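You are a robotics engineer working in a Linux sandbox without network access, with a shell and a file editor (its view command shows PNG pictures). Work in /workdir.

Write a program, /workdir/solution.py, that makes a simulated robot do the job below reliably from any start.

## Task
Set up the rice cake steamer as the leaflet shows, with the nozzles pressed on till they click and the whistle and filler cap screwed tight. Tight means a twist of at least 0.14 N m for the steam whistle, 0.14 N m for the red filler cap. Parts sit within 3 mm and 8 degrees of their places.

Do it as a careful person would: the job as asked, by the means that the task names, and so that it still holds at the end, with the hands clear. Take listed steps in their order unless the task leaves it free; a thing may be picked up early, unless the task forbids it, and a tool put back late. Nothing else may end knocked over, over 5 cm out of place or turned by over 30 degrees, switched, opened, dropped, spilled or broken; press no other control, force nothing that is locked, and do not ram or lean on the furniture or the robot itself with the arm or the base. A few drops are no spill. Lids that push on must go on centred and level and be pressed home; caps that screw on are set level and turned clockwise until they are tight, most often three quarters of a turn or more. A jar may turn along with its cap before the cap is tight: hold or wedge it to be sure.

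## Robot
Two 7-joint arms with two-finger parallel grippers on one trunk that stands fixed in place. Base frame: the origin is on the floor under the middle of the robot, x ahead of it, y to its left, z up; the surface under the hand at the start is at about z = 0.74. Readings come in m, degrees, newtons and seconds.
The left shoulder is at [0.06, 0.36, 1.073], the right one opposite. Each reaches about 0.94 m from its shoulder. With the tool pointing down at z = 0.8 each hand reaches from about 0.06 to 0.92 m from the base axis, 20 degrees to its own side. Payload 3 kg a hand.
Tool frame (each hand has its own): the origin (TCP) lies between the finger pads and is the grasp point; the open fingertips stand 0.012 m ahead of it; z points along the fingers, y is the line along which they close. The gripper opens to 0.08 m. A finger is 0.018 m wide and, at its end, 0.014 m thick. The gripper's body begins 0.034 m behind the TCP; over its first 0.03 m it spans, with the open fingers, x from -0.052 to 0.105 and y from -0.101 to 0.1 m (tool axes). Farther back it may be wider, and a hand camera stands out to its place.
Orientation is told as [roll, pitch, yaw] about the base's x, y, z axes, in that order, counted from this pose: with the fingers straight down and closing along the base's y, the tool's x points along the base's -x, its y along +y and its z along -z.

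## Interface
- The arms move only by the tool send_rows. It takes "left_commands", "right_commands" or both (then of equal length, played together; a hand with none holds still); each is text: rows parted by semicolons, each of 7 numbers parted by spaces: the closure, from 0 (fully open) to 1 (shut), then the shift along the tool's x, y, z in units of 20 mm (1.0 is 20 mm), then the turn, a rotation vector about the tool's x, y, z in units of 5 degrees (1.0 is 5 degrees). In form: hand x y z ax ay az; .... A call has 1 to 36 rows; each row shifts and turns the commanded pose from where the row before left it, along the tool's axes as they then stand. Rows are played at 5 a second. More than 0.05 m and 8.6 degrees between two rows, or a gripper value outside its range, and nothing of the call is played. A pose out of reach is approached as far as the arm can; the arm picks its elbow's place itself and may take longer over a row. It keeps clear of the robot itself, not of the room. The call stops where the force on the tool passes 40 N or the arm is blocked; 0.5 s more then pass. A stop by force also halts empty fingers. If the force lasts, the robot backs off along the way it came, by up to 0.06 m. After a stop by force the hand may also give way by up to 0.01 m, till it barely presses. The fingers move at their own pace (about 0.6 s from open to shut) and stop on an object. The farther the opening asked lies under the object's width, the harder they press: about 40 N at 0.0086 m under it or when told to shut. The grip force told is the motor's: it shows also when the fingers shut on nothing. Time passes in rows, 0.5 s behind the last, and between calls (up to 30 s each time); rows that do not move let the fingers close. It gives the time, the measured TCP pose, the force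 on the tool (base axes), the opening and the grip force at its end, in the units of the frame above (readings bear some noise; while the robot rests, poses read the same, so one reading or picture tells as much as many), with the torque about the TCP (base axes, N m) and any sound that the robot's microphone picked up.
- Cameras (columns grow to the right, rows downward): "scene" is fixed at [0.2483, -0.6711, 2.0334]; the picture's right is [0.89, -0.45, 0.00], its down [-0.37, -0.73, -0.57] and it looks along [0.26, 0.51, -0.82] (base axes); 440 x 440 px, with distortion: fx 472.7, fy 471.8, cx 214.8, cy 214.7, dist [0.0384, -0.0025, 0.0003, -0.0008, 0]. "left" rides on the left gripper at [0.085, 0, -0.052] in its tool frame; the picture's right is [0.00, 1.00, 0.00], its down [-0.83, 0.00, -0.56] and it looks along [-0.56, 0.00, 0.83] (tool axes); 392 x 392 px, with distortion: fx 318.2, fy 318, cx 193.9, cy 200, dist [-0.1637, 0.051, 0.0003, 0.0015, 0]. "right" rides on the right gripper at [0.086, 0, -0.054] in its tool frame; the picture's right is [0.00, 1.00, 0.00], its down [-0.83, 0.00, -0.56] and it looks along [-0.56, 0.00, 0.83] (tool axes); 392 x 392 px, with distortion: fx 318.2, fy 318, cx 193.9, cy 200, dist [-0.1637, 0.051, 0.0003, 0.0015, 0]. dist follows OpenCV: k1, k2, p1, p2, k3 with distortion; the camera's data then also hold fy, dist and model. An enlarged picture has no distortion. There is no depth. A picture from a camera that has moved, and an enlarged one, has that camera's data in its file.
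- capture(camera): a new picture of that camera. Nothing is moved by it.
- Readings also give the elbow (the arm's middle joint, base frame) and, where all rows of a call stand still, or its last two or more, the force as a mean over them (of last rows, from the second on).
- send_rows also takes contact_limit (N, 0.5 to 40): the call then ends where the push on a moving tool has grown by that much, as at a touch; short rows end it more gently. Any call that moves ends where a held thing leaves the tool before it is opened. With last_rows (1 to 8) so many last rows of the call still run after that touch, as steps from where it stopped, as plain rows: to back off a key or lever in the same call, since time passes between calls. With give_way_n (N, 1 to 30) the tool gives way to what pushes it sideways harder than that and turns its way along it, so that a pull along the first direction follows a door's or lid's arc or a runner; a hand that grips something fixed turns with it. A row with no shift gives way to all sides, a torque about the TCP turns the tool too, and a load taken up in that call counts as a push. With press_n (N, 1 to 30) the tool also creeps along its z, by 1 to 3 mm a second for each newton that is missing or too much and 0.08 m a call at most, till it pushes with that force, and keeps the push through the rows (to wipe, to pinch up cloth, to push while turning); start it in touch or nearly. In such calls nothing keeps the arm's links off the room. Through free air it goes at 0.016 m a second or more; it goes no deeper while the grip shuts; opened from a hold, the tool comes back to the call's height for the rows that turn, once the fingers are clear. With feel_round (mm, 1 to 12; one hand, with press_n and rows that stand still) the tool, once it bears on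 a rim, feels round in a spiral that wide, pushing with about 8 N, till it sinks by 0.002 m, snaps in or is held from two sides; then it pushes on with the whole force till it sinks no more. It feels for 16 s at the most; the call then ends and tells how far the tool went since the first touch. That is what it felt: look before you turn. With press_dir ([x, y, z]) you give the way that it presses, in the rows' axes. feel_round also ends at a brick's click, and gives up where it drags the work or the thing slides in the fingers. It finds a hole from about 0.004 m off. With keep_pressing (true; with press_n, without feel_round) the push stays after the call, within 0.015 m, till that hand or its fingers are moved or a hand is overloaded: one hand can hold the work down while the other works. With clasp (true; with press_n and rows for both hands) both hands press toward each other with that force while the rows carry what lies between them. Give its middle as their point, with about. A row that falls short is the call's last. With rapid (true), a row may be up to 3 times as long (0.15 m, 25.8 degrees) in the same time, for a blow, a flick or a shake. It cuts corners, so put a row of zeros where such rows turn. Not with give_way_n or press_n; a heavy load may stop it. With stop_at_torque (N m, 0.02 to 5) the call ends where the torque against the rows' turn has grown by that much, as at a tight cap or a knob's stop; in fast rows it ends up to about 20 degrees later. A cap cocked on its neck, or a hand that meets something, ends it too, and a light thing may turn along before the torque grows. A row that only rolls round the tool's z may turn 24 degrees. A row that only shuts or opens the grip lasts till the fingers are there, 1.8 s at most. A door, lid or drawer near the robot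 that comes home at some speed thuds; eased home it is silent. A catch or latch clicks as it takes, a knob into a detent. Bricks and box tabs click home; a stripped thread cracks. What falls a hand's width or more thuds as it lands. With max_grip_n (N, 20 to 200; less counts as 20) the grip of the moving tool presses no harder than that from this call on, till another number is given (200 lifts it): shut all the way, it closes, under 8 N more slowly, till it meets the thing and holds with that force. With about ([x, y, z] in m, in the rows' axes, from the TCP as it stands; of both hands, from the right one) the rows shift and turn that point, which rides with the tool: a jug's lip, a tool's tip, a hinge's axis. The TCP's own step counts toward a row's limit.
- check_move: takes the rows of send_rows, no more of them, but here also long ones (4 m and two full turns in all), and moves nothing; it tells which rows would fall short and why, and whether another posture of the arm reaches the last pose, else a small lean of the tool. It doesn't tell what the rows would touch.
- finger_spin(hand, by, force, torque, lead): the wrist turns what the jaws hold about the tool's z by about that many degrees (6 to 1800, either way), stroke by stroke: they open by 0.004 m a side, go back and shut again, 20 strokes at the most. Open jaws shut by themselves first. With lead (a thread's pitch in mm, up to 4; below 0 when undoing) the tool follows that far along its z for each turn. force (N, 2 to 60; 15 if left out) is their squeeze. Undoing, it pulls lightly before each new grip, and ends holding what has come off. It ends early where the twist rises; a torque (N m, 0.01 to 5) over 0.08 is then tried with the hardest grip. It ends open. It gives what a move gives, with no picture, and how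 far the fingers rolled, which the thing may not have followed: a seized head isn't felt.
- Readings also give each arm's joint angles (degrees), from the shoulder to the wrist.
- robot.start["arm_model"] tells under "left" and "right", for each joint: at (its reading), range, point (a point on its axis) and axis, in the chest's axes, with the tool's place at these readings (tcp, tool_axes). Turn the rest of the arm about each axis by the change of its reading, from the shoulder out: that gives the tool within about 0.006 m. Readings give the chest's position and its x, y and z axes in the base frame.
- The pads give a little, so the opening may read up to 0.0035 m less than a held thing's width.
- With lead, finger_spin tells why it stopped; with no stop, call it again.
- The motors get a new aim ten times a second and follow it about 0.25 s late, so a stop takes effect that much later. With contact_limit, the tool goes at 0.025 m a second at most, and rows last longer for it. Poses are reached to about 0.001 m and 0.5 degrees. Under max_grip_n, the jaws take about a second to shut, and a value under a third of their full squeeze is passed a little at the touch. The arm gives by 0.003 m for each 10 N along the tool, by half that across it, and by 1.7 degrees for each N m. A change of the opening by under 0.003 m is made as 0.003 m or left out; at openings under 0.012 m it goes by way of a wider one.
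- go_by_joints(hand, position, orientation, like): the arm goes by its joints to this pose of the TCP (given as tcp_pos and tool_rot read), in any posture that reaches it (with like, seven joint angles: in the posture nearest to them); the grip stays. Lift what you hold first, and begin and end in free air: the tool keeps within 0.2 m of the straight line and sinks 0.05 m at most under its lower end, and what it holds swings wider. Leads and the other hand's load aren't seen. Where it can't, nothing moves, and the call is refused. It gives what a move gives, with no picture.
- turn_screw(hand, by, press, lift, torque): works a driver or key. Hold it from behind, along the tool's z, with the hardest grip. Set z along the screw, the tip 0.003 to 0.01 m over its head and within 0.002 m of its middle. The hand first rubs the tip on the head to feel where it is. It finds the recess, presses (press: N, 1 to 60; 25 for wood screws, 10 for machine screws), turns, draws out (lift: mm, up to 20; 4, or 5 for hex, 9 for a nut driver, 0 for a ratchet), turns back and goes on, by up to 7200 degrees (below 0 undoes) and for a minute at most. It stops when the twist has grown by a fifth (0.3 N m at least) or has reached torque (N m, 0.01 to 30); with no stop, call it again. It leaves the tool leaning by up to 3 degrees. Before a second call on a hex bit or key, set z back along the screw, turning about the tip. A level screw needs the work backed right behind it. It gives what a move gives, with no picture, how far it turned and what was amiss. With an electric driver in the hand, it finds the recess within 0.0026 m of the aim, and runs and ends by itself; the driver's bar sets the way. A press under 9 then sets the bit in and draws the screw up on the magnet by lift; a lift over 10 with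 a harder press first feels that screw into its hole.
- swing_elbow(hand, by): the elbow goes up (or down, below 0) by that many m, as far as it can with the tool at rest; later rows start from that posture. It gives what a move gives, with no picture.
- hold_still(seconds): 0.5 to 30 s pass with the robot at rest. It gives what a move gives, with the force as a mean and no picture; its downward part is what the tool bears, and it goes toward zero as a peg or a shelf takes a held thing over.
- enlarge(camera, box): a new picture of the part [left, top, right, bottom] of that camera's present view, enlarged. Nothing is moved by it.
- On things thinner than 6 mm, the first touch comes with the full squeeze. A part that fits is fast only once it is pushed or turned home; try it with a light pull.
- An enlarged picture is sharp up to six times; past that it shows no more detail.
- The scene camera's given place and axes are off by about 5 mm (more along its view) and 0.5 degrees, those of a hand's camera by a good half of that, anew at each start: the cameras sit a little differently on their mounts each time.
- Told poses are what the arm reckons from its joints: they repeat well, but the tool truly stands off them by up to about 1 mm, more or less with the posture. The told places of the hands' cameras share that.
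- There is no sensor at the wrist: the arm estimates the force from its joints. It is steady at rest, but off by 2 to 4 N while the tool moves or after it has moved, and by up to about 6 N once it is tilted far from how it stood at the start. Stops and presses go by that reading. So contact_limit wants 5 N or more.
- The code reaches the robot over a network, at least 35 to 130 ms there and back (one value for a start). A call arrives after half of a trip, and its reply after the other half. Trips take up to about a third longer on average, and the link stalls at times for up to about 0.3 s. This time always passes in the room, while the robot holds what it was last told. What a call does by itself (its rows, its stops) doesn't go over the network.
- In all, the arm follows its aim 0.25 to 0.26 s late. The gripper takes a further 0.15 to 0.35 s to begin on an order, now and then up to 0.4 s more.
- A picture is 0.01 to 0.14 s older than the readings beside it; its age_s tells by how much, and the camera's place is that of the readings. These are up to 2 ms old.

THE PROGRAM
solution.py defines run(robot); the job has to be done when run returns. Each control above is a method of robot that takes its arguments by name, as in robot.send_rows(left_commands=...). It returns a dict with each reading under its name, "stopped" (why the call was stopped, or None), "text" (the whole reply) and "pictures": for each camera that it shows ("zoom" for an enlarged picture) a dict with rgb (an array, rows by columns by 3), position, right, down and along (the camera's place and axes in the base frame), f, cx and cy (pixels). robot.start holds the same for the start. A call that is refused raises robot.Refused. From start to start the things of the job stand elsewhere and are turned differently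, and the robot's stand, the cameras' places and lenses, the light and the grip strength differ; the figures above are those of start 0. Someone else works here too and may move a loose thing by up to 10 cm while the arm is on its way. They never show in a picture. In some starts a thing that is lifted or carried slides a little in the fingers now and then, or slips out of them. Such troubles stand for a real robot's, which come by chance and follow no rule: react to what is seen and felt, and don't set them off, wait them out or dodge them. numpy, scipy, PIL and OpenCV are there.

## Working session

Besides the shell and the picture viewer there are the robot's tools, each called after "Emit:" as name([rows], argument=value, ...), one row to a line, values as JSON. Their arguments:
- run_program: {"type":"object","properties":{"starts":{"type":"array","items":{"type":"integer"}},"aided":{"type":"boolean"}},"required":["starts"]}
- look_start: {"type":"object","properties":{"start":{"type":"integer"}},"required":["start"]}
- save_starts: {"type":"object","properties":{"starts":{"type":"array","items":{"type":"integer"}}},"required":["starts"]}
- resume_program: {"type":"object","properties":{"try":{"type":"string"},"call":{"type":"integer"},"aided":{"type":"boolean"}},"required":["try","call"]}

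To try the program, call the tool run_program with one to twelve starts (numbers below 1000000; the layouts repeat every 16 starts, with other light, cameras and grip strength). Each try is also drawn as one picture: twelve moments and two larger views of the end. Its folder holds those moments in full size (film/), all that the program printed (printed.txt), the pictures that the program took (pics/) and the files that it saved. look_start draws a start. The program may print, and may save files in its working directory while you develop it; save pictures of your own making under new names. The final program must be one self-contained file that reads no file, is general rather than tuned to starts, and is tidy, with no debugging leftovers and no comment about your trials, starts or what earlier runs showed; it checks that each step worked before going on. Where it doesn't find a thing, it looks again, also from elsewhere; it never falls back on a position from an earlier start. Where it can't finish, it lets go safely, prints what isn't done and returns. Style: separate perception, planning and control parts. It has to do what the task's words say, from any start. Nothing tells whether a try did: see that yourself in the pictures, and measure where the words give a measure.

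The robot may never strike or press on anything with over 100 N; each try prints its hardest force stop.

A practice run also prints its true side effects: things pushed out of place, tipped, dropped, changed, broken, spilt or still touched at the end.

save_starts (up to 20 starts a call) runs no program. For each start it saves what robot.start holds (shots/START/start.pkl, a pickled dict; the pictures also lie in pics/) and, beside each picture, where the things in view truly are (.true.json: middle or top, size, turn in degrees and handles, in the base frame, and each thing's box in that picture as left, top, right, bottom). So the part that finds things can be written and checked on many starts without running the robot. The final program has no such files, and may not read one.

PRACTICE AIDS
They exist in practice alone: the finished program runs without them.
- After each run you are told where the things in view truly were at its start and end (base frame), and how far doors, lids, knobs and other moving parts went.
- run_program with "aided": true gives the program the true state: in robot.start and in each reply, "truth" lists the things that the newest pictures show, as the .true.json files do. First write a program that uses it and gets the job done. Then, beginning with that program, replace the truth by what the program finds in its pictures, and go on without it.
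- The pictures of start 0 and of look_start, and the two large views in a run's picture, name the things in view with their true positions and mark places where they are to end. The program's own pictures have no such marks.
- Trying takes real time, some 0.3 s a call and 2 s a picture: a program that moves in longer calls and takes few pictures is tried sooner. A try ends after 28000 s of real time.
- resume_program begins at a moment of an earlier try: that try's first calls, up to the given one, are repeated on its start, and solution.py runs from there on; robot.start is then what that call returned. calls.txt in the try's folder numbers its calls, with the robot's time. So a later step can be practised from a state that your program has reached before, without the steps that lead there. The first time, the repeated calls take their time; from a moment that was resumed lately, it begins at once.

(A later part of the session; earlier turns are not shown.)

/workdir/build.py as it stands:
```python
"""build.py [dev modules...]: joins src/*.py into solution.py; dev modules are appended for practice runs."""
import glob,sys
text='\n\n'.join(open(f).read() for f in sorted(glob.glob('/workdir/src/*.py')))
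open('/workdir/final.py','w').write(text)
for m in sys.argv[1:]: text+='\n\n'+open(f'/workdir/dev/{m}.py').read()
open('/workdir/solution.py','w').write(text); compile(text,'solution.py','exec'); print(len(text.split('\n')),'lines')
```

```bash
cd /workdir && cat src/50_arm.py; wc -c src/*.py
```

```text
# ======================================================================================================
# Control
# ======================================================================================================

class Trouble(Exception):
    """A step has not worked out as it was planned."""


class Replan(Trouble):
    """What was seen or felt at close range calls for another grasp."""


class Arm:
    """One arm with its gripper and its camera."""
    GIVE = 0.4 * MM     # how far the tool stays behind its aim for each newton that it pushes with

    def __init__(self, robot, side):
        self.robot, self.side = robot, side
        self.chain = Chain(robot.start, side)
        self.mount = NOMINAL_MOUNT
        self.heard = set()              # the sounds since this was last cleared
        self.read(robot.start)
        self.aim = self.pose            # the commanded pose, from which the next row starts
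        self.opening = FULL_OPENING     # the commanded opening

    def read(self, reply):
        self.pose = shift(*reply[f'{self.side}_tcp_pos'])
        self.pose[:3, :3] = Rotation.from_euler('xyz', reply[f'{self.side}_tool_rot'], degrees=True).as_matrix()
        self.pose = self.pose @ FINGERS_DOWN
        self.width = reply[f'{self.side}_gripper_width']
        self.force = np.array(reply[f'{self.side}_wrist_force'])
        self.moment = np.array(reply[f'{self.side}_moment'])
        self.roll = reply[f'{self.side}_joint angles'][6]
        self.stopped, self.text = reply['stopped'], reply['text']
        self.heard.update(line for line in self.text.splitlines() if line.startswith('heard'))
        if self.stopped:
            self.aim = self.pose

    def follow(self, poses, **options):
        """Plays one row for each pose. Tells whether they all ran without a stop."""
        for first in range(0, len(poses), 36):
            rows = []
            for pose in poses[first:first + 36]:
                step = difference(inverse(self.aim) @ pose, np.eye(4))
                rows.append([1 - self.opening / FULL_OPENING, *step[:3] / 0.02, *np.degrees(step[3:]) / 5])
                self.aim = pose
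            text = '; '.join(' '.join(f'{value:.5f}' for value in row) for row in rows)
            self.read(self.robot.send_rows(**{f'{self.side}_commands': text}, **options))
            if self.stopped or 'leant on something' in self.text:
                return False
            if 'out of reach' not in self.text:
                error = difference(self.pose, self.aim)
                self.aim = nudged(self.aim, error * np.clip(1 - 0.5 * MM / (length(error[:3]) + 1e-9), 0.25, 1))
        return True

    def travel(self, poses):
        """Goes through free air."""
        if poses and not self.follow([*poses, poses[-1]]):
            raise Trouble(f'the {self.side} arm did not get through ({self.stopped or "it touched something"})')
        if not np.allclose(difference(self.pose, self.aim), 0, atol=[8 * MM] * 3 + [0.08] * 3):
            raise Trouble(f'the {self.side} arm does not reach where it was sent')

    def go(self, pose, step=0.03):
        self.travel(self.chain.between(self.aim, pose, step))

    def feel(self, pose, limit=8, step=5 * MM):
        """Goes slowly and stops at a touch. Tells whether the tool got to the pose."""
        return self.follow([*self.chain.between(self.aim, pose, step, 3), pose], contact_limit=limit)

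    def press(self, force, seconds=1.0, **options):
        """Pushes straight down, and eases off again."""
        down = [float(value) for value in -self.aim[2, :3]]
        self.follow([self.aim] * round(5 * seconds), press_n=force, press_dir=down, **options)
        self.aim = shift(z=-self.GIVE * max(self.force[2], 0)) @ self.pose
        self.follow([self.pose] * 2)

    def straighten(self):
        """Brings the elbow back up, from where long moves let it wander, and lets the arm come to rest."""
        like = self.chain.postures(self.aim[None])[0][0]
        if np.isfinite(like).all():
            orientation = Rotation.from_matrix((self.aim @ FINGERS_DOWN)[:3, :3]).as_euler('xyz', degrees=True)
            with contextlib.suppress(self.robot.Refused):
                self.read(self.robot.go_by_joints(hand=self.side, position=self.aim[:3, 3].tolist(),
                                                  orientation=orientation.tolist(), like=like.tolist()))
                self.follow([self.aim])

    def set_jaws(self, opening, **options):
        self.opening = min(opening, FULL_OPENING)
        aim = self.aim
        self.follow([aim, aim], **options)
        self.aim = aim

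    def shut(self, force=200):
        self.set_jaws(0, max_grip_n=force)

    def twist(self, steps, enough=np.inf):
        """Rolls the tool clockwise in small steps. Gives the torque (N m) against each of them."""
        torques = []
        while len(torques) < steps and not (len(torques) > 3 and np.mean(torques[-4:]) > enough):
            self.follow([self.aim @ turn(Z, 2.5)] * 2)
            torques.append(self.moment[2])
        return torques

    def spin(self, degrees, **options):
        """Turns what is between the fingers, stroke by stroke, and leaves the wrist with room to roll either way.

        Gives how far the fingers rolled, and whether the twist stopped them.
        """
        reply = self.robot.finger_spin(hand=self.side, by=degrees, **options)
        self.read(reply)
        self.aim = self.pose
        self.set_jaws(self.width + PLAY * (reply[f'{self.side}_gripper_force'] > 2))
        off_middle = self.roll - (self.chain.low[6] + self.chain.high[6]) / 2
        back = self.chain.sense * (off_middle - np.clip(off_middle, -90, 90))
        self.travel([self.aim @ turn(Z, angle) for angle in np.linspace(0, back, 2 + int(abs(back) / 8))])
        return abs(reply['fingers rolled']), 'twist' in (reply['stopped'] or '')

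    def picture(self, box):
        box = [float(value) for value in np.clip(box, 0, PICTURE_SIZE)]
        return self.robot.enlarge(camera=self.side, box=box)['pictures']['zoom']

    def view(self, picture):
        return View(picture, self.pose @ self.mount, [(Shape(boxes=finger_boxes(self.width)), self.pose)])

    def look_around(self):
        """The camera's whole view, at twice its plain sharpness."""
        halves = ((0, PICTURE_SIZE / 2 + 4), (PICTURE_SIZE / 2 - 4, PICTURE_SIZE))
        return self.view(stitched([self.picture((left, top, right, bottom))
                                   for left, right in halves for top, bottom in halves]))

    def look_at(self, *bodies, margin=12 * MM):
        """An enlarged view of the (shape, pose) bodies."""
        lens = self.robot.start['pictures'][self.side]
        back = inverse(self.pose @ self.mount)
        local = np.vstack([transform(back @ pose, shape.corners) for shape, pose in bodies])
        depths = np.maximum(local[:, 2:], 0.03)
        slopes = np.clip(np.vstack([local[:, :2] - margin, local[:, :2] + margin]) / np.tile(depths, (2, 1)), -0.7, 0.7)
        pixels = (lens['cx'], lens['cy']) + lens['f'] * slopes * (1 + lens['dist'][0] * slopes ** 2)
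        half = np.clip(np.ptp(pixels, axis=0).max() / 2, PICTURE_SIZE / 12, PICTURE_SIZE / 2)
        middle = np.clip((pixels.min(0) + pixels.max(0)) / 2, half, PICTURE_SIZE - half)
        return self.view(self.picture([*middle - half, *middle + half]))

    def calibrate(self):
        """Measures how the camera sits on the hand. Tells whether that worked."""
        self.set_jaws(FULL_OPENING)
        mount = camera_mount([self.picture(box) for box in PAD_BOXES], self.width)
        if mount is not None:
            self.mount = mount
        return mount is not None
  2190 src/00_head.py
  5592 src/10_shape.py
  9793 src/12_kinds.py
 10362 src/20_view.py
  6547 src/25_locate.py
 18888 src/30_find.py
  6467 src/35_scene.py
  9239 src/40_reach.py
 19836 src/42_plan.py
  7709 src/50_arm.py
 17831 src/55_work.py
  5008 src/60_job.py
119462 total
```

```bash
cd /workdir && cat src/55_work.py src/60_job.py
```

```text
class Worker:
    """What the two arms can do with things. One works while the other waits, and the scene is kept up to date."""
    TIGHT = 0.17        # N m; a fifth more than is asked, as the torque reading is noisy
    PRESS = 30          # N; more than any nozzle takes to click
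    HEADROOM = 0.1      # more than the height of any loose thing

    def __init__(self, robot):
        self.arms = {side: Arm(robot, side) for side in PARKED}
        self.scene = Scene()
        self.planner = Planner({side: arm.chain for side, arm in self.arms.items()}, self.scene)
        self.arm = self.arms['left']            # the one that works
        self.held, self.grasp = None, None
        self.source = None                      # the pose from which the held thing was taken
        self.venture = np.eye(4)                # the tool's pose at the grasp or the goal that was last made for
        self.turned = collections.Counter()     # how far each part on a thread has been screwed down

    # Getting about

    def move(self, pose):
        """Takes the working hand over all things to the pose, with room for what it holds to swing between the pads.

        As loose things may have been moved unseen, it feels its way down once it is among them.
        """
        arm, points = self.arm, hand_points(round(self.arm.width, 3))
        if self.scene.table is None:
            return arm.go(pose)
        if self.held:
            load = transform(self.grasp.hold, self.held.kind.shape.surface(6 * MM))
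            points = np.vstack([points, *(transform(turn(Y, swing), load) for swing in (-35, 0, 35))])
        depth = max(TABLE_Z + self.HEADROOM - transform(pose, points)[:, 2].min(), 0)
        step = 0.03 if self.held else 0.045
        arm.travel(route(arm.chain, self.planner.relief(self.held), arm.aim, shift(z=depth) @ pose, points, step))
        if depth and not arm.feel(pose, limit=10):
            raise Trouble(f'the {arm.side} hand met something on its way down')

    def park(self):
        self.move(PARKED[self.arm.side])
        self.arm.straighten()

    def use(self, side):
        if side != self.arm.side and length(self.arm.aim[:3, 3] - PARKED[self.arm.side][:3, 3]) > 0.01:
            self.park()
        self.arm = self.arms[side]

    # Looking

    def survey(self, thorough):
        """Finds all things anew. If thorough, or if some do not show, it looks again from other places."""
        views = []
        for side in sorted(self.arms, key=lambda side: side != self.arm.side):
            self.use(side)
            self.park()
        for lookouts in LOOKOUTS, OTHER_LOOKOUTS:
            for side, arm in self.arms.items():
                arm.opening = FULL_OPENING
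                for lookout in lookouts[side]:
                    arm.go(lookout, 0.045)
                    if arm.mount is NOMINAL_MOUNT:
                        arm.calibrate()
                    views.append(arm.look_around())
                arm.go(PARKED[side], 0.045)
                arm.straighten()
            self.scene.survey(views)
            if self.scene.mounted and not self.review():
                self.scene.survey(views)
            if not (thorough or self.scene.missing()):
                return

    def look_from(self, side, pose):
        self.use(side)
        self.move(pose)
        self.arm.straighten()
        return self.arm.look_around()

    def overlook_steamer(self):
        scene, lid = self.scene, self.scene.the(LID)
        side, pose = self.planner.over_steamer()
        self.arms[side].opening = FULL_OPENING
        fit = locate_lid(scene.levelled(lid.pose), self.look_from(side, pose), bodies(scene.things, lid))
        if fit.support < 0.5:
            raise Trouble('the lid is not where it was')
        scene.note_lid(fit.pose)

    def review(self):
        """Looks from above at the seats on which parts may sit loosely. Tells whether they are as it was noted."""
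        scene, noted = self.scene, set(self.scene.mounted)
        self.overlook_steamer()
        for step in STEPS[1:]:
            kind, seat = step
            if not scene.ready(*step) or scene.covered(*step) or scene.done(step) and kind.fixing != 'set':
                continue
            expected = Thing(kind, shift(z=kind.travel * MM) @ scene.place(*step))
            view, others = self.arm.look_at(expected.body), bodies(scene.steamer(), scene.mounted.get(step))
            if Trace(*expected.body, view, others).share > 0.5:
                thing = scene.mounted.pop(step, expected)
                if is_seated(expected, view, others):
                    scene.mount(thing, seat, kind.fixing == 'set')
        self.park()
        return noted == set(scene.mounted)

    def inspect(self, transfer, wary):
        """Brings the places of a thing and its neighbours up to date. If wary, any change counts as a trouble."""
        self.venture = transfer.grasp.tool
        gone = self.scene.refresh(self.look_from(transfer.grasp.side, self.planner.vantage(transfer.grasp)))
        if gone and wary:
            raise Trouble(f'the {gone[0].kind.name} is not where it was')

    def in_sight(self, thing, view):
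        """Whether enough of the thing should show in the view to tell where it is."""
        return len(Trace(*thing.body, view, bodies(self.scene.things, thing)).points) >= 30

    def sight(self, thing, views, search=4 * MM):
        """Brings a thing's place up to date from close views."""
        fit = locate(thing, views, bodies(self.scene.things, thing), search)
        if fit.support < 0.5 or fit.count < 20:
            raise Trouble(f'the {thing.kind.name} is not where it was')
        return fit.pose

    def sight_boiler(self, transfer):
        """Measures the boiler's place with the hand posed as it will be with the lid, which then hides it."""
        boiler, side = self.scene.the(BOILER), transfer.grasp.side
        tool = transfer.goals[0] @ inverse(transfer.grasp.hold)
        views = [self.look_from(side, shift(*along * boiler.pose[:2, 0], 0.07) @ tool) for along in (0.09, 0, -0.09)]
        boiler.pose = self.sight(boiler, views, 8 * MM)

    def look_at_held(self, *also):
        """Measures how the thing lies in the hand. Gives the view, which takes in the other bodies, too."""
        arm, thing = self.arm, self.held
        if abs(arm.width - self.grasp.width + MM) > 4 * MM:
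            raise Trouble(f'the {thing.kind.name} has slipped in the fingers')
        thing.pose = arm.pose @ self.grasp.hold
        view = arm.look_around() if thing.kind is LID else arm.look_at(thing.body, *also)
        fit = locate_held(thing, view, arm.pose, bodies(self.scene.things, thing))
        if fit.support < 0.45:
            raise Trouble(f'the {thing.kind.name} lies askew in the fingers')
        thing.pose, self.grasp = fit.pose, replace(self.grasp, hold=inverse(arm.pose) @ fit.pose)
        return view

    # Taking and setting down

    def reach_round(self, thing, grasp):
        """Brings the open fingers round the thing, keeping an eye on it."""
        self.use(grasp.side)
        self.venture = grasp.tool
        arm, point = self.arm, transform(inverse(thing.pose), grasp.tool[:3, 3])

        def tool():
            return shift(*transform(thing.pose, point)[:2] - grasp.tool[:2, 3]) @ grasp.tool

        self.move(shift(z=0.06) @ grasp.tool)
        arm.set_jaws(grasp.opening)
        above, planned_axis = arm.look_at(thing.body), thing.pose[:3, 2]
        thing.pose = self.sight(thing, [above], 8 * MM)
        if is_reversed(thing, above):
            thing.pose = thing.flipped
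        if angle_between(thing.pose[:3, 2], planned_axis) > 15:
            raise Replan(f'the {thing.kind.name} does not lie as was thought')
        arrived = arm.feel(shift(z=0.04) @ tool()) and arm.feel(tool())
        if not arrived and arm.pose[2, 3] > grasp.tool[2, 3] + 3 * MM:
            raise Trouble(f'the hand met something over the {thing.kind.name}')
        close = arm.look_at(thing.body)
        if self.in_sight(thing, close):
            self.sight(thing, [close])
            thing.pose = self.sight(thing, [above, close])
            arm.feel(tool())

    def take(self, thing, grasp):
        self.reach_round(thing, grasp)
        self.arm.shut()
        if abs(self.arm.width - grasp.width + MM) > 4 * MM:
            raise Trouble(f'the fingers did not shut on the {thing.kind.name} as they should')

    def pick_up(self, transfer):
        """Lifts the thing a little. If it slides to the pads' edges, which then close further, it is put back."""
        arm, thing = self.arms[transfer.grasp.side], transfer.thing
        self.take(thing, transfer.grasp)
        self.held, self.grasp, self.source, width = thing, transfer.grasp, thing.pose, arm.width
        arm.go(shift(z=0.03) @ arm.aim, 0.01)
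        if 1.5 * MM < width - arm.width < width / 2:
            arm.feel(shift(z=-0.03) @ arm.aim, limit=6)
            self.let_go()
            self.planner.shunned.append(self.venture)
            raise Replan(f'the {thing.kind.name} has slid to the fingertips')
        self.look_at_held()

    def let_go(self):
        """Opens the fingers and draws them off upward."""
        arm = self.arm
        if arm.opening < arm.width - 2 * MM:
            arm.set_jaws(arm.width + PLAY + MM)
        self.held = None
        arm.go(shift(z=0.06) @ arm.aim, 0.02)

    def put_away(self):
        """Gets rid of the held thing. The lid needs so much room that it goes back to where it lay, if it lay flat."""
        flat = tilt_of(self.source) < 3 and self.source[2, 3] < TABLE_Z + 4 * MM
        self.set_down([self.source] if flat and self.held.kind is LID else [])

    def set_down(self, goals=()):
        """Sets the held thing on the table: in one of these poses if it can, else at a free place."""
        arm, thing = self.arm, self.held
        transfer = self.planner.laying_down(thing, self.grasp, goals)
        if not transfer.thing:
            raise Trouble(f'there is no place to set the {thing.kind.name} down')
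        goal = transfer.goals[0]
        self.venture = goal @ inverse(self.grasp.hold)
        self.move(shift(z=0.025) @ self.venture)
        with contextlib.suppress(Trouble):
            self.look_at_held()
        arm.feel(shift(z=0.015) @ goal @ inverse(self.grasp.hold))
        arm.feel(shift(z=-0.01) @ goal @ inverse(self.grasp.hold), limit=6)
        thing.pose = come_to_rest(thing.kind, goal)
        self.let_go()

    def slide(self, transfer):
        """Slides the steamer over the table by the lid's knob."""
        lid, way = transfer.thing, shift(*(transfer.goals[0] - transfer.thing.pose)[:3, 3])
        self.take(lid, transfer.grasp)
        before = self.arm.pose
        self.arm.go(way @ self.arm.aim, 3 * MM)
        self.scene.move(lid, shift(*(self.arm.pose - before)[:2, 3]) @ lid.pose)
        self.let_go()

    # Mounting

    def aim_at(self, seat):
        """Holds the part over its seat. Gives the part's pose on the seat, as it is seen from there."""
        thing, kind, scene = self.held, self.held.kind, self.scene
        bearer = scene.bearer(kind, seat)
        for _ in range(3):
            hold, transfer = self.grasp.hold, self.planner.mounting(thing, self.grasp, seat)
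            if transfer.cost == np.inf:
                break
            goal = transfer.goals[0]
            self.venture = goal @ inverse(hold)
            self.move(self.planner.hover(thing, self.grasp, self.venture))
            view = self.look_at_held((kind.shape, goal))
            if length(difference(self.grasp.hold, hold)[3:]) < np.radians(3):
                hidden = kind is LID or not self.in_sight(bearer, view)
                return goal if hidden else self.sight(bearer, [view], 6 * MM) @ inverse(bearer.pose) @ goal
        raise Trouble(f'the {kind.name} cannot be set in as it is held')

    def insert(self, goal):
        """Lowers the held part till it bears. Tells whether it has gone into its place, not onto the rim of that.

        A part that may have caught there counts as in, since it would lift the lid if it were drawn back.
        """
        arm, kind = self.arm, self.held.kind
        home = goal @ inverse(self.grasp.hold)

        def height():
            return (arm.pose - home)[2, 3] / MM

        arm.go(shift(z=(kind.sinks + 25) * MM) @ home, 0.01)
        for level, limit, step in (kind.sinks + 12, 8, 5), (kind.sinks + 4, 8, 5), (-6, 6, 3):
            if not arm.feel(shift(z=level * MM) @ home, limit, step * MM):
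                break
        if kind.travel + 2.5 < height() < kind.sinks + 6:
            arm.press(9, 3)
        if kind.enters < height() < kind.sinks + 6:
            arm.press(9, feel_round=4)
        return -5 < height() < (kind.sinks if kind.fixing == 'screw' else kind.enters) or self.clicked()

    def press_home(self, home):
        """Presses the held nozzle on. Tells whether it clicked, or else stays down with the tool at that height."""
        for options in {}, {'feel_round': 3}:
            if not self.clicked():
                self.arm.press(self.PRESS, 2, **options)
        return self.clicked() or self.arm.pose[2, 3] < home + 1.5 * MM

    def clicked(self):
        return any('snap' in sound or 'click' in sound for sound in self.arm.heard)

    def mount(self, seat):
        """Sets the held part on its seat, and looks whether it has stayed there."""
        arm, thing, kind = self.arm, self.held, self.held.kind
        for _ in range(1 if kind is LID else 3):
            goal = self.aim_at(seat)
            arm.heard.clear()
            if self.insert(goal):
                break
            self.planner.shunned.append(self.venture)
            arm.go(shift(z=0.03) @ arm.aim, 0.01)
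        else:
            raise Trouble(f'the {kind.name} does not go into its place')
        home = goal @ inverse(self.grasp.hold)
        fast = kind.fixing == 'set' or kind.fixing == 'press' and self.press_home(home[2, 3])
        thing.pose = shift(*(arm.pose - home)[:2, 3], 0 if fast else kind.travel * MM) @ goal
        self.let_go()
        if kind is LID:
            return self.check_lid(thing, seat)
        if not self.clicked():
            self.check_seat(thing)
        self.scene.mount(thing, seat, fast)

    def check_lid(self, lid, seat):
        """Notes the lid as mounted if it shows on the boiler, down in it or riding on its rim."""
        fit = locate_lid(lid.pose, self.arm.look_around(), bodies(self.scene.things, lid))
        if fit.support < 0.5 or length((fit.pose - self.scene.place(LID, seat))[:2, 3]) > 6 * MM:
            raise Trouble('the lid does not sit where it should')
        self.scene.mount(lid, seat, False)
        self.scene.note_lid(fit.pose)

    def settle_lid(self):
        """Brings a lid that has come up onto the boiler's rim back down, and looks what still sits on it."""
        lid, transfer = self.scene.the(LID), self.planner.settling()
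        if transfer.thing:
            self.slide(transfer)
            lid.pose = self.scene.levelled(lid.pose)
            self.survey(thorough=False)
        if lid not in self.scene.fast:
            raise Trouble('the lid rides on the rim of the boiler')

    def check_seat(self, thing):
        if not is_seated(thing, self.arm.look_at(thing.body), bodies(self.scene.things, thing)):
            raise Trouble(f'the {thing.kind.name} does not sit where it should')

    def fasten(self, thing, seat):
        """Presses or screws on a part that sits loosely on its seat, and looks where that has left the steamer."""
        kind, scene, travel = thing.kind, self.scene, thing.kind.travel * MM
        thing.pose = shift(z=travel) @ scene.place(kind, seat)
        grasp = self.planner.grasp_in_place(kind, thing.pose, self.planner.relief(thing))
        if not grasp:
            raise Trouble(f'no hand can get at the {kind.name} on its seat')
        self.reach_round(thing, grasp)
        self.arm.heard.clear()
        if kind.fixing == 'press':
            self.arm.shut()
        fast = self.press_home(grasp.tool[2, 3] - travel) if kind.fixing == 'press' else self.screw_tight(thing)
        self.let_go()
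        if not fast:
            raise Trouble(f'the {kind.name} has not gone fast')
        scene.move(scene.the(LID), self.sight(scene.the(LID), [self.arm.look_around()], 8 * MM))
        thing.pose = scene.place(kind, seat)
        self.check_seat(thing)
        scene.mount(thing, seat, fast)

    def screw_tight(self, thing):
        """Runs the part between the open fingers down its thread. Tells whether it then bears the twist asked.

        A part that jams before half of its way is cocked, and is backed off again.
        """
        arm, kind = self.arm, thing.kind
        start = shift(*(thing.pose - arm.aim)[:2, 3]) @ arm.aim
        arm.feel(start)
        for _ in range(6):
            rolled, stiff = arm.spin(1440, force=15, torque=0.2, lead=kind.pitch)
            self.turned[thing] += rolled
            cocked = stiff and self.turned[thing] < 180 * kind.travel / kind.pitch
            if cocked:
                arm.spin(-self.turned.pop(thing) - 120, force=40, lead=-kind.pitch)
            arm.feel(shift(*start[:3, 3] - arm.aim[:3, 3] - 3 * MM * Z * (not cocked)) @ arm.aim)
            if stiff and not cocked and self.twist_borne(kind) > self.TIGHT:
                return True
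        return False

    def twist_borne(self, kind):
        """The torque (N m) that the part bears, in a grip that slips before it could strip the thread."""
        arm = self.arm
        idle = np.mean(arm.twist(4))
        arm.shut(0.85 / (kind.grips[0][1] * MM))
        torque = np.mean(arm.twist(12, enough=idle + 0.28)[-5:]) - idle
        arm.set_jaws(arm.width + PLAY + MM)
        return torque
# ======================================================================================================
# The job
# ======================================================================================================

class Job:
    """Goes through the leaflet's steps. After a trouble it frees the hands, takes stock and tries again."""
    TROUBLES_A_STEP, TROUBLES_IN_ALL = 6, 24
    TRANSFERS_A_TRY = 8

    def __init__(self, robot):
        self.worker = Worker(robot)
        self.scene, self.planner = self.worker.scene, self.worker.planner
        self.troubles = {step: [] for step in STEPS}
        self.failures = (Trouble, robot.Refused)
        self.wary = False       # whether things may have been moved unseen since the last survey

    def next_step(self):
        """The first open step that has not been given up and whose part has something to go onto."""
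        return next((step for step in STEPS if not self.scene.done(step) and self.scene.ready(*step)
                     and len(self.troubles[step]) < self.TROUBLES_A_STEP), None)

    def choose(self, kind, seat):
        """The next transfer, planned on a close look at the thing that it takes."""
        if not self.scene.loose(kind):
            raise Trouble(f'no {kind.name} is to be seen')
        inspected = []
        while True:
            choices = [thing for thing in inspected if thing.kind is kind], self.scene.loose(kind)
            transfers = (self.planner.next_transfer(things, seat) for things in choices if things)
            transfer = next((transfer for transfer in transfers if transfer.thing), None)
            if not transfer:
                raise Trouble(f'no hand can get at the {kind.name}')
            if transfer.thing in inspected:
                return transfer
            self.worker.inspect(transfer, self.wary)
            inspected.append(transfer.thing)

    def carry_out(self, transfer, seat):
        worker = self.worker
        if transfer.ending == 'slide':
            worker.slide(transfer)
        elif transfer.ending == 'set down':
            worker.pick_up(transfer)
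            worker.set_down()
        else:
            if transfer.thing.kind is LID:
                worker.sight_boiler(transfer)
            worker.pick_up(transfer)
            worker.mount(seat)

    def bring(self, kind, seat):
        for _ in range(self.TRANSFERS_A_TRY):
            transfer = self.choose(kind, seat)
            self.wary = True
            with contextlib.suppress(Replan):
                self.carry_out(transfer, seat)
            if (kind, seat) in self.scene.mounted:
                return
        raise Trouble(f'the {kind.name} cannot be taken so that it goes in')

    def do(self, kind, seat):
        if any(big in self.scene.missing() for big in BIG_THINGS):
            raise Trouble('the steamer and what stands by it are not all to be seen')
        if (kind, seat) not in self.scene.mounted:
            self.bring(kind, seat)
        if self.scene.done((kind, seat)):
            return
        if kind is LID:
            self.worker.settle_lid()
        else:
            self.worker.fasten(self.scene.mounted[kind, seat], seat)

    def free_hands(self):
        worker = self.worker
        for get_rid in worker.put_away, worker.set_down, worker.set_down:
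            try:
                if worker.held and worker.arm.width > 3 * MM:
                    get_rid()
            except self.failures:
                self.planner.shunned.append(worker.venture)
        try:
            worker.let_go()
        except self.failures:
            worker.arm.straighten()

    def take_stock(self, thorough=False):
        self.wary = False
        for _ in range(3):
            try:
                return self.worker.survey(thorough)
            except self.failures:
                self.free_hands()

    def run(self):
        self.take_stock()
        while (step := self.next_step()) and sum(map(len, self.troubles.values())) < self.TROUBLES_IN_ALL:
            try:
                self.do(*step)
                if not self.next_step() and not self.worker.review():
                    raise Trouble('not all parts are as they were left')
            except self.failures as trouble:
                print(f'Trouble with the {step[0].name}: {trouble}.')
                self.troubles[step].append(trouble)
                self.planner.shunned.append(self.worker.venture)
                self.free_hands()
                self.take_stock(thorough=len(self.troubles[step]) % 2 == 0)

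    def report(self):
        undone = [step for step in STEPS if not self.scene.done(step)]
        for kind, seat in undone:
            number = f' {kind.seats.index(seat) + 1}' if len(kind.seats) > 1 else ''
            print(f'Not done: {kind.name}{number} ({(self.troubles[kind, seat] or ["it was not got to"])[-1]}).')
        if not undone:
            print('The steamer is set up.')


def run(robot):
    job = Job(robot)
    job.run()
    job.report()
```

```bash
cd /workdir && python3 build.py && cmp final.py solution.py && grep -nE "open\(|pickle|truth|imwrite|np\.save|np\.load|import os|import time|sleep" solution.py; awk 'length>120' solution.py | wc -l; python3 -m pyflakes solution.py 2>&1 | head; cp solution.py tmp/clean_043.py; df -h /workdir | tail -1; free -g | head -2
```

```text
2275 lines
0
python3.13: No module named pyflakes
/dev/vda        252G   14G   69G  17% /
               total        used        free      shared  buff/cache   available
Mem:               3           0           3           0           0           3
```

Emit:
run_program(starts=[122,123,124,125,126,127,128,129])

```text
start 122: the program ran to its end; ended at 1227 s after 798 calls; force stops 0; side effects: none; picture: runs/043_start122/film.png
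truly, at the start (base frame, m): steamer boiler middle [0.66, 0.002, 0.782], turned -90.0 degrees; steamer lid middle [0.818, 0.38, 0.76], turned 50.0 degrees; cake strainer middle [0.478, -0.015, 0.748], turned -4.0 degrees; bamboo mould middle [0.799, -0.161, 0.776], turned -36.0 degrees; cake strainer middle [0.613, -0.515, 0.748], turned 62.0 degrees; bamboo mould middle [0.48, -0.197, 0.776], turned -18.0 degrees; cake strainer middle [0.616, -0.206, 0.748], turned -143.0 degrees; bamboo mould middle [0.809, -0.341, 0.776], turned 0.0 degrees; cake strainer middle [0.801, -0.41, 0.748], turned 155.0 degrees; bamboo mould middle [0.456, -0.102, 0.776], turned -12.0 degrees; cake pusher middle [0.708, -0.403, 0.803], turned -89.0 degrees; steam nozzle middle [0.793, 0.095, 0.749], turned -108.0 degrees; steam nozzle middle [0.598, 0.277, 0.749], turned 38.0 degrees; steam nozzle middle [0.392, 0.168, 0.749], turned 52.0 degrees; steam whistle middle [0.878, -0.275, 0.75], turned 51.0 degrees; red filler cap middle [0.434, -0.4, 0.747], turned 173.0 degrees
truly, at the end (base frame, m): steamer boiler middle [0.658, 0.004, 0.782], turned -90.0 degrees; steamer lid middle [0.657, 0.004, 0.837], turned 90.0 degrees; bamboo mould middle [0.688, 0.094, 0.868], turned -54.0 degrees; bamboo mould middle [0.688, 0.034, 0.868], turned -123.0 degrees; bamboo mould middle [0.688, -0.086, 0.868], turned -90.0 degrees; bamboo mould middle [0.688, -0.026, 0.868], turned -148.0 degrees; cake pusher middle [0.62, 0.112, 0.887], turned 79.0 degrees; steam nozzle middle [0.689, 0.094, 0.837], turned -130.0 degrees; steam nozzle middle [0.689, -0.026, 0.837], turned 118.0 degrees; steam nozzle middle [0.689, 0.034, 0.838], turned -89.0 degrees; steam nozzle middle [0.689, -0.086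, 0.837], turned -98.0 degrees; steam whistle middle [0.623, 0.059, 0.858], turned -134.0 degrees; red filler cap middle [0.624, -0.086, 0.835], turned -66.0 degrees
Trouble with the pusher: the pusher does not sit where it should.
The steamer is set up.

start 123: the program ran to its end; ended at 1525 s after 1120 calls; force stops 0; side effects: none; picture: runs/043_start123/film.png
truly, at the start (base frame, m): steamer boiler middle [0.669, 0.195, 0.782], turned 178.0 degrees; steamer lid middle [0.764, 0.484, 0.76], turned 54.0 degrees; cake strainer middle [0.798, -0.231, 0.763], turned 54.0 degrees; bamboo mould middle [0.563, 0.034, 0.776], turned 8.0 degrees; cake strainer middle [0.582, -0.382, 0.748], turned -16.0 degrees; bamboo mould middle [0.522, -0.234, 0.776], turned 141.0 degrees; cake strainer middle [0.554, -0.047, 0.748], turned 52.0 degrees; bamboo mould middle [0.77, -0.316, 0.776], turned 40.0 degrees; cake strainer middle [0.746, -0.175, 0.748], turned 82.0 degrees; bamboo mould middle [0.885, -0.253, 0.776], turned 39.0 degrees; cake pusher middle [0.664, -0.297, 0.803], turned -79.0 degrees; steam nozzle middle [0.458, -0.006, 0.749], turned -139.0 degrees; steam nozzle middle [0.471, 0.072, 0.749], turned 121.0 degrees; steam nozzle middle [0.579, 0.326, 0.749], turned 170.0 degrees; steam nozzle middle [0.365, 0.169, 0.749], turned 29.0 degrees; steam whistle middle [0.65, 0.037, 0.75], turned 91.0 degrees
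truly, at the end (base frame, m): steamer boiler middle [0.669, 0.196, 0.782], turned 178.0 degrees; steamer lid middle [0.669, 0.197, 0.837], turned -2.0 degrees; cake strainer middle [0.637, 0.166, 0.848], turned 127.0 degrees; bamboo mould middle [0.577, 0.169, 0.868], turned 23.0 degrees; cake strainer middle [0.697, 0.164, 0.848], turned -139.0 degrees; bamboo mould middle [0.636, 0.166, 0.868], turned -116.0 degrees; cake strainer middle [0.578, 0.169, 0.848], turned 109.0 degrees; bamboo mould middle [0.756, 0.162, 0.868], turned 143.0 degrees; bamboo mould middle [0.696, 0.164, 0.868], turned 70.0 degrees; cake pusher middle [0.778, 0.229, 0.887], turned 13.0 degrees; steam nozzle middle [0.637, 0.166, 0.837], turned -94.0 degrees; steam nozzle middle [0.697, 0.164, 0.837], turned 73.0 degrees; steam nozzle middle [0.757, 0.162, 0.838], turned -122.0 degrees; steam nozzle middle [0.577, 0.168, 0.837], turned 132.0 degrees; steam whistle middle [0.725, 0.229, 0.858], turned 118.0 degrees; red filler cap middle [0.58, 0.233, 0.835], turned 131.0 degrees
Trouble with the lid: the left arm did not get through (stopped in row 5 (left hand): the held thing left the tool; the commanded pose is now the measured one).
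Trouble with the mould: the right arm did not get through (stopped in row 15 (right hand): the held thing left the tool; the commanded pose is now the measured one).
Trouble with the mould: the right arm did not get through (stopped in row 5 (right hand): the held thing left the tool; the commanded pose is now the measured one).
Trouble with the mould: the left arm did not get through (stopped in row 5 (left hand): the held thing left the tool; the commanded pose is now the measured one).
The steamer is set up.

start 124: the program ran to its end; ended at 1443 s after 925 calls; force stops 0; side effects: none; picture: runs/043_start124/film.png
truly, at the start (base frame, m): steamer boiler middle [0.606, 0.113, 0.782], turned -92.0 degrees; steamer lid middle [0.85, 0.439, 0.76], turned 170.0 degrees; cake strainer middle [0.538, -0.161, 0.748], turned -35.0 degrees; bamboo mould middle [0.483, 0.005, 0.776], turned 17.0 degrees; cake strainer middle [0.896, -0.221, 0.748], turned 136.0 degrees; bamboo mould middle [0.818, -0.34, 0.776], turned 174.0 degrees; cake strainer middle [0.726, -0.248, 0.753], turned -141.0 degrees; bamboo mould middle [0.363, -0.238, 0.776], turned 178.0 degrees; cake strainer middle [0.796, -0.257, 0.748], turned 155.0 degrees; bamboo mould middle [0.746, -0.365, 0.776], turned -23.0 degrees; cake pusher middle [0.667, -0.302, 0.803], turned -93.0 degrees; steam nozzle middle [0.632, 0.356, 0.749], turned 62.0 degrees; steam nozzle middle [0.448, 0.161, 0.749], turned -68.0 degrees; steam nozzle middle [0.485, 0.533, 0.749], turned 162.0 degrees; steam nozzle middle [0.44, 0.239, 0.749], turned 51.0 degrees; steam whistle middle [0.743, -0.041, 0.75], turned 81.0 degrees
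truly, at the end (base frame, m): steamer boiler middle [0.603, 0.075, 0.782], turned -91.0 degrees; steamer lid middle [0.602, 0.075, 0.837], turned 89.0 degrees; bamboo mould middle [0.633, 0.044, 0.868], turned 98.0 degrees; bamboo mould middle [0.634, 0.104, 0.868], turned 28.0 degrees; bamboo mould middle [0.635, 0.165, 0.868], turned 27.0 degrees; bamboo mould middle [0.631, -0.016, 0.868], turned 151.0 degrees; cake pusher middle [0.57, 0.184, 0.887], turned 35.0 degrees; steam nozzle middle [0.634, 0.044, 0.837], turned -95.0 degrees; steam nozzle middle [0.637, 0.164, 0.838], turned 57.0 degrees; steam whistle middle [0.57, 0.131, 0.858], turned 180.0 degrees; red filler cap middle [0.567, -0.014, 0.835], turned -121.0 degrees
Trouble with the lid: the lid does not go into its place.
The steamer is set up.

start 125: the program ran to its end; ended at 1317 s after 931 calls; force stops 0; side effects: none; picture: runs/043_start125/film.png
truly, at the start (base frame, m): steamer boiler middle [0.622, -0.014, 0.782], turned -5.0 degrees; steamer lid middle [0.858, 0.341, 0.76], turned -177.0 degrees; cake strainer middle [0.883, -0.369, 0.748], turned 112.0 degrees; bamboo mould middle [0.576, -0.235, 0.776], turned -126.0 degrees; cake strainer middle [0.928, -0.301, 0.748], turned 167.0 degrees; bamboo mould middle [0.776, -0.417, 0.776], turned 173.0 degrees; cake strainer middle [0.522, -0.335, 0.748], turned 119.0 degrees; bamboo mould middle [0.584, -0.428, 0.776], turned -5.0 degrees; cake strainer middle [0.78, -0.487, 0.748], turned 165.0 degrees; bamboo mould middle [0.538, -0.535, 0.776], turned 144.0 degrees; cake pusher middle [0.687, -0.422, 0.803], turned -94.0 degrees; steam nozzle middle [0.628, 0.43, 0.749], turned 87.0 degrees; steam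 nozzle middle [0.568, 0.185, 0.749], turned -84.0 degrees; steam nozzle middle [0.711, 0.461, 0.749], turned 24.0 degrees; steam nozzle middle [0.527, 0.42, 0.749], turned -63.0 degrees; steam whistle middle [0.856, -0.217, 0.75], turned -99.0 degrees
truly, at the end (base frame, m): steamer boiler middle [0.622, -0.015, 0.782], turned -4.0 degrees; steamer lid middle [0.621, -0.014, 0.837], turned 176.0 degrees; bamboo mould middle [0.593, 0.02, 0.868], turned 3.0 degrees; cake strainer middle [0.533, 0.025, 0.848], turned 95.0 degrees; bamboo mould middle [0.713, 0.011, 0.868], turned -168.0 degrees; bamboo mould middle [0.653, 0.016, 0.868], turned 174.0 degrees; bamboo mould middle [0.533, 0.025, 0.868], turned 77.0 degrees; cake pusher middle [0.511, -0.041, 0.887], turned 87.0 degrees; steam nozzle middle [0.713, 0.011, 0.837], turned 22.0 degrees; steam nozzle middle [0.594, 0.02, 0.837], turned -79.0 degrees; steam nozzle middle [0.653, 0.016, 0.837], turned -66.0 degrees; steam nozzle middle [0.534, 0.025, 0.837], turned -66.0 degrees; steam whistle middle [0.564, -0.044, 0.858], turned -62.0 degrees; red filler cap middle [0.708, -0.054, 0.835], turned -5.0 degrees
Trouble with the nozzle: the nozzle is not where it was.
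Trouble with the nozzle: the left arm did not get through (stopped in row 5 (left hand): the held thing left the tool; the commanded pose is now the measured one).
Trouble with the pusher: the pusher does not sit where it should.
The steamer is set up.

start 126: the program ran to its end; ended at 1357 s after 972 calls; force stops 0; side effects: none; picture: runs/043_start126/film.png
truly, at the start (base frame, m): steamer boiler middle [0.601, 0.155, 0.782], turned 6.0 degrees; steamer lid middle [0.766, 0.429, 0.76], turned -81.0 degrees; cake strainer middle [0.514, -0.064, 0.748], turned -117.0 degrees; bamboo mould middle [0.798, 0.064, 0.776], turned 21.0 degrees; cake strainer middle [0.589, 0.0, 0.748], turned -25.0 degrees; bamboo mould middle [0.8, -0.003, 0.776], turned 5.0 degrees; cake strainer middle [0.6, -0.135, 0.748], turned -16.0 degrees; bamboo mould middle [0.495, -0.234, 0.776], turned -132.0 degrees; cake strainer middle [0.818, -0.132, 0.748], turned -106.0 degrees; bamboo mould middle [0.81, -0.39, 0.776], turned -39.0 degrees; cake pusher middle [0.676, -0.239, 0.803], turned -95.0 degrees; steam nozzle middle [0.635, 0.386, 0.749], turned 1.0 degrees; steam nozzle middle [0.62, 0.477, 0.749], turned -6.0 degrees; steam nozzle middle [0.583, 0.572, 0.749], turned 56.0 degrees; steam nozzle middle [0.525, 0.359, 0.749], turned 164.0 degrees; steam whistle middle [0.791, 0.173, 0.75], turned -98.0 degrees
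truly, at the end (base frame, m): steamer boiler middle [0.576, 0.151, 0.782], turned 4.0 degrees; steamer lid middle [0.576, 0.151, 0.837], turned -176.0 degrees; bamboo mould middle [0.663, 0.19, 0.868], turned 169.0 degrees; bamboo mould middle [0.485, 0.178, 0.868], turned 34.0 degrees; bamboo mould middle [0.544, 0.182, 0.868], turned 159.0 degrees; cake pusher middle [0.471, 0.108, 0.887], turned -55.0 degrees; steam nozzle middle [0.664, 0.189, 0.837], turned 34.0 degrees; steam nozzle middle [0.604, 0.185, 0.837], turned 162.0 degrees; steam nozzle middle [0.544, 0.181, 0.838], turned -169.0 degrees; steam nozzle middle [0.484, 0.177, 0.837], turned -131.0 degrees; steam whistle middle [0.524, 0.114, 0.858], turned -168.0 degrees
Trouble with the whistle: the lid is not where it was.
Trouble with the nozzle: the left arm did not get through (stopped in row 11 (left hand): the held thing left the tool; the commanded pose is now the measured one).
Trouble with the mould: the left arm did not get through (stopped in row 5 (left hand): the held thing left the tool; the commanded pose is now the measured one).
The steamer is set up.

start 127: the program ran to its end; ended at 1890 s after 1511 calls; force stops 0; side effects: none; picture: runs/043_start127/film.png
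truly, at the start (base frame, m): steamer boiler middle [0.608, 0.086, 0.782], turned -179.0 degrees; steamer lid middle [0.679, 0.566, 0.76], turned 68.0 degrees; cake strainer middle [0.588, -0.22, 0.748], turned -15.0 degrees; bamboo mould middle [0.564, -0.052, 0.776], turned 89.0 degrees; cake strainer middle [0.783, -0.203, 0.748], turned 177.0 degrees; bamboo mould middle [0.552, -0.378, 0.776], turned -147.0 degrees; cake strainer middle [0.482, -0.115, 0.748], turned -40.0 degrees; bamboo mould middle [0.412, -0.164, 0.776], turned 33.0 degrees; cake strainer middle [0.507, -0.275, 0.748], turned -2.0 degrees; bamboo mould middle [0.83, -0.27, 0.776], turned -162.0 degrees; cake pusher middle [0.666, -0.33, 0.803], turned -88.0 degrees; steam nozzle middle [0.595, 0.256, 0.749], turned 110.0 degrees; steam nozzle middle [0.701, 0.231, 0.749], turned -102.0 degrees; steam nozzle middle [0.753, 0.347, 0.749], turned -97.0 degrees; steam nozzle middle [0.588, 0.359, 0.749], turned -76.0 degrees; steam whistle middle [0.714, -0.045, 0.75], turned 44.0 degrees
truly, at the end (base frame, m): steamer boiler middle [0.589, 0.103, 0.782], turned -178.0 degrees; steamer lid middle [0.588, 0.104, 0.837], turned 2.0 degrees; bamboo mould middle [0.5, 0.069, 0.868], turned -15.0 degrees; cake strainer middle [0.81, -0.026, 0.754], turned -74.0 degrees; bamboo mould middle [0.56, 0.071, 0.868], turned 179.0 degrees; bamboo mould middle [0.937, -0.231, 0.759], turned -7.0 degrees; cake pusher middle [0.695, 0.144, 0.887], turned 122.0 degrees; steam nozzle middle [0.62, 0.073, 0.837], turned 79.0 degrees; steam nozzle middle [0.5, 0.069, 0.838], turned 154.0 degrees; steam nozzle middle [0.56, 0.071, 0.837], turned 131.0 degrees; steam nozzle middle [0.679, 0.075, 0.837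], turned -29.0 degrees; steam whistle middle [0.642, 0.14, 0.858], turned -90.0 degrees; red filler cap middle [0.497, 0.134, 0.835], turned -171.0 degrees
Trouble with the lid: the left arm did not get through (stopped in row 3 (left hand): the held thing left the tool; the commanded pose is now the measured one).
Trouble with the filler cap: the right arm did not get through (stopped in row 7 (right hand): the held thing left the tool; the commanded pose is now the measured one).
Trouble with the whistle: the right arm did not get through (stopped in row 5 (right hand): the held thing left the tool; the commanded pose is now the measured one).
Trouble with the strainer: no hand can get at the strainer.
Trouble with the strainer: no hand can get at the strainer.
Trouble with the strainer: no hand can get at the strainer.
Trouble with the strainer: no hand can get at the strainer.
Trouble with the strainer: no hand can get at the strainer.
Trouble with the strainer: no hand can get at the strainer.
Not done: strainer 4 (no hand can get at the strainer).
Not done: mould 4 (it was not got to).

start 128: the program ran to its end; ended at 1159 s after 823 calls; force stops 0; side effects: none; picture: runs/043_start128/film.png
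truly, at the start (base frame, m): steamer boiler middle [0.535, 0.176, 0.782], turned -2.0 degrees; steamer lid middle [0.755, 0.415, 0.76], turned -90.0 degrees; cake strainer middle [0.495, -0.131, 0.748], turned -65.0 degrees; bamboo mould middle [0.811, -0.265, 0.776], turned -147.0 degrees; cake strainer middle [0.592, -0.286, 0.748], turned 9.0 degrees; bamboo mould middle [0.456, -0.299, 0.776], turned -53.0 degrees; bamboo mould middle [0.442, -0.379, 0.776], turned -153.0 degrees; cake strainer middle [0.59, -0.338, 0.748], turned 70.0 degrees; bamboo mould middle [0.743, -0.235, 0.776], turned -5.0 degrees; cake pusher middle [0.653, -0.283, 0.803], turned -93.0 degrees; steam nozzle middle [0.572, 0.414, 0.749], turned -160.0 degrees; steam nozzle middle [0.783, 0.63, 0.749], turned 122.0 degrees; steam nozzle middle [0.641, 0.516, 0.749], turned 113.0 degrees; steam nozzle middle [0.499, 0.581, 0.749], turned -122.0 degrees; steam whistle middle [0.75, -0.132, 0.75], turned 114.0 degrees; red filler cap middle [0.73, -0.393, 0.747], turned -40.0 degrees
truly, at the end (base frame, m): steamer boiler middle [0.535, 0.176, 0.782], turned -2.0 degrees; steamer lid middle [0.535, 0.176, 0.837], turned 178.0 degrees; cake pusher middle [0.427, 0.143, 0.887], turned 176.0 degrees; steam nozzle middle [0.566, 0.207, 0.837], turned 27.0 degrees; steam nozzle middle [0.446, 0.211, 0.837], turned 119.0 degrees; steam nozzle middle [0.626, 0.205, 0.837], turned 114.0 degrees; steam nozzle middle [0.506, 0.209, 0.838], turned -18.0 degrees
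Trouble with the filler cap: the filler cap is not where it was.
Trouble with the nozzle: the left arm did not get through (stopped in row 14 (left hand): the held thing left the tool; the commanded pose is now the measured one).
The steamer is set up.

start 129: the program ran to its end; ended at 1189 s after 798 calls; force stops 0; side effects: none; picture: runs/043_start129/film.png
truly, at the start (base frame, m): steamer boiler middle [0.731, 0.186, 0.782], turned -70.0 degrees; steamer lid middle [0.841, 0.576, 0.76], turned -177.0 degrees; cake strainer middle [0.871, -0.134, 0.748], turned 83.0 degrees; bamboo mould middle [0.432, 0.071, 0.776], turned -131.0 degrees; cake strainer middle [0.66, -0.066, 0.748], turned 6.0 degrees; bamboo mould middle [0.556, -0.219, 0.776], turned -159.0 degrees; cake strainer middle [0.525, 0.07, 0.748], turned -53.0 degrees; bamboo mould middle [0.647, -0.172, 0.776], turned -170.0 degrees; cake strainer middle [0.791, -0.209, 0.748], turned -134.0 degrees; bamboo mould middle [0.85, -0.057, 0.776], turned -145.0 degrees; cake pusher middle [0.718, -0.254, 0.803], turned -92.0 degrees; steam nozzle middle [0.863, 0.398, 0.749], turned 77.0 degrees; steam nozzle middle [0.48, 0.365, 0.749], turned 165.0 degrees; steam nozzle middle [0.514, 0.266, 0.749], turned -172.0 degrees; steam nozzle middle [0.537, 0.536, 0.749], turned 14.0 degrees; steam whistle middle [0.577, -0.103, 0.75], turned -47.0 degrees
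truly, at the end (base frame, m): steamer boiler middle [0.731, 0.186, 0.782], turned -71.0 degrees; steamer lid middle [0.73, 0.187, 0.837], turned 110.0 degrees; cake strainer middle [0.729, 0.283, 0.848], turned -40.0 degrees; bamboo mould middle [0.79, 0.114, 0.868], turned -126.0 degrees; bamboo mould middle [0.772, 0.169, 0.868], turned -154.0 degrees; bamboo mould middle [0.749, 0.227, 0.868], turned 103.0 degrees; bamboo mould middle [0.729, 0.283, 0.868], turned 173.0 degrees; cake pusher middle [0.659, 0.276, 0.887], turned -113.0 degrees; steam nozzle middle [0.73, 0.282, 0.838], turned 81.0 degrees; steam nozzle middle [0.75, 0.226, 0.837], turned -131.0 degrees; steam nozzle middle [0.771, 0.169, 0.838], turned 83.0 degrees; steam nozzle middle [0.791, 0.113, 0.837], turned 18.0 degrees; steam whistle middle [0.68, 0.227, 0.858], turned 141.0 degrees; red filler cap middle [0.73, 0.091, 0.835], turned 124.0 degrees
Trouble with the filler cap: the filler cap is not where it was.
The steamer is set up.
```

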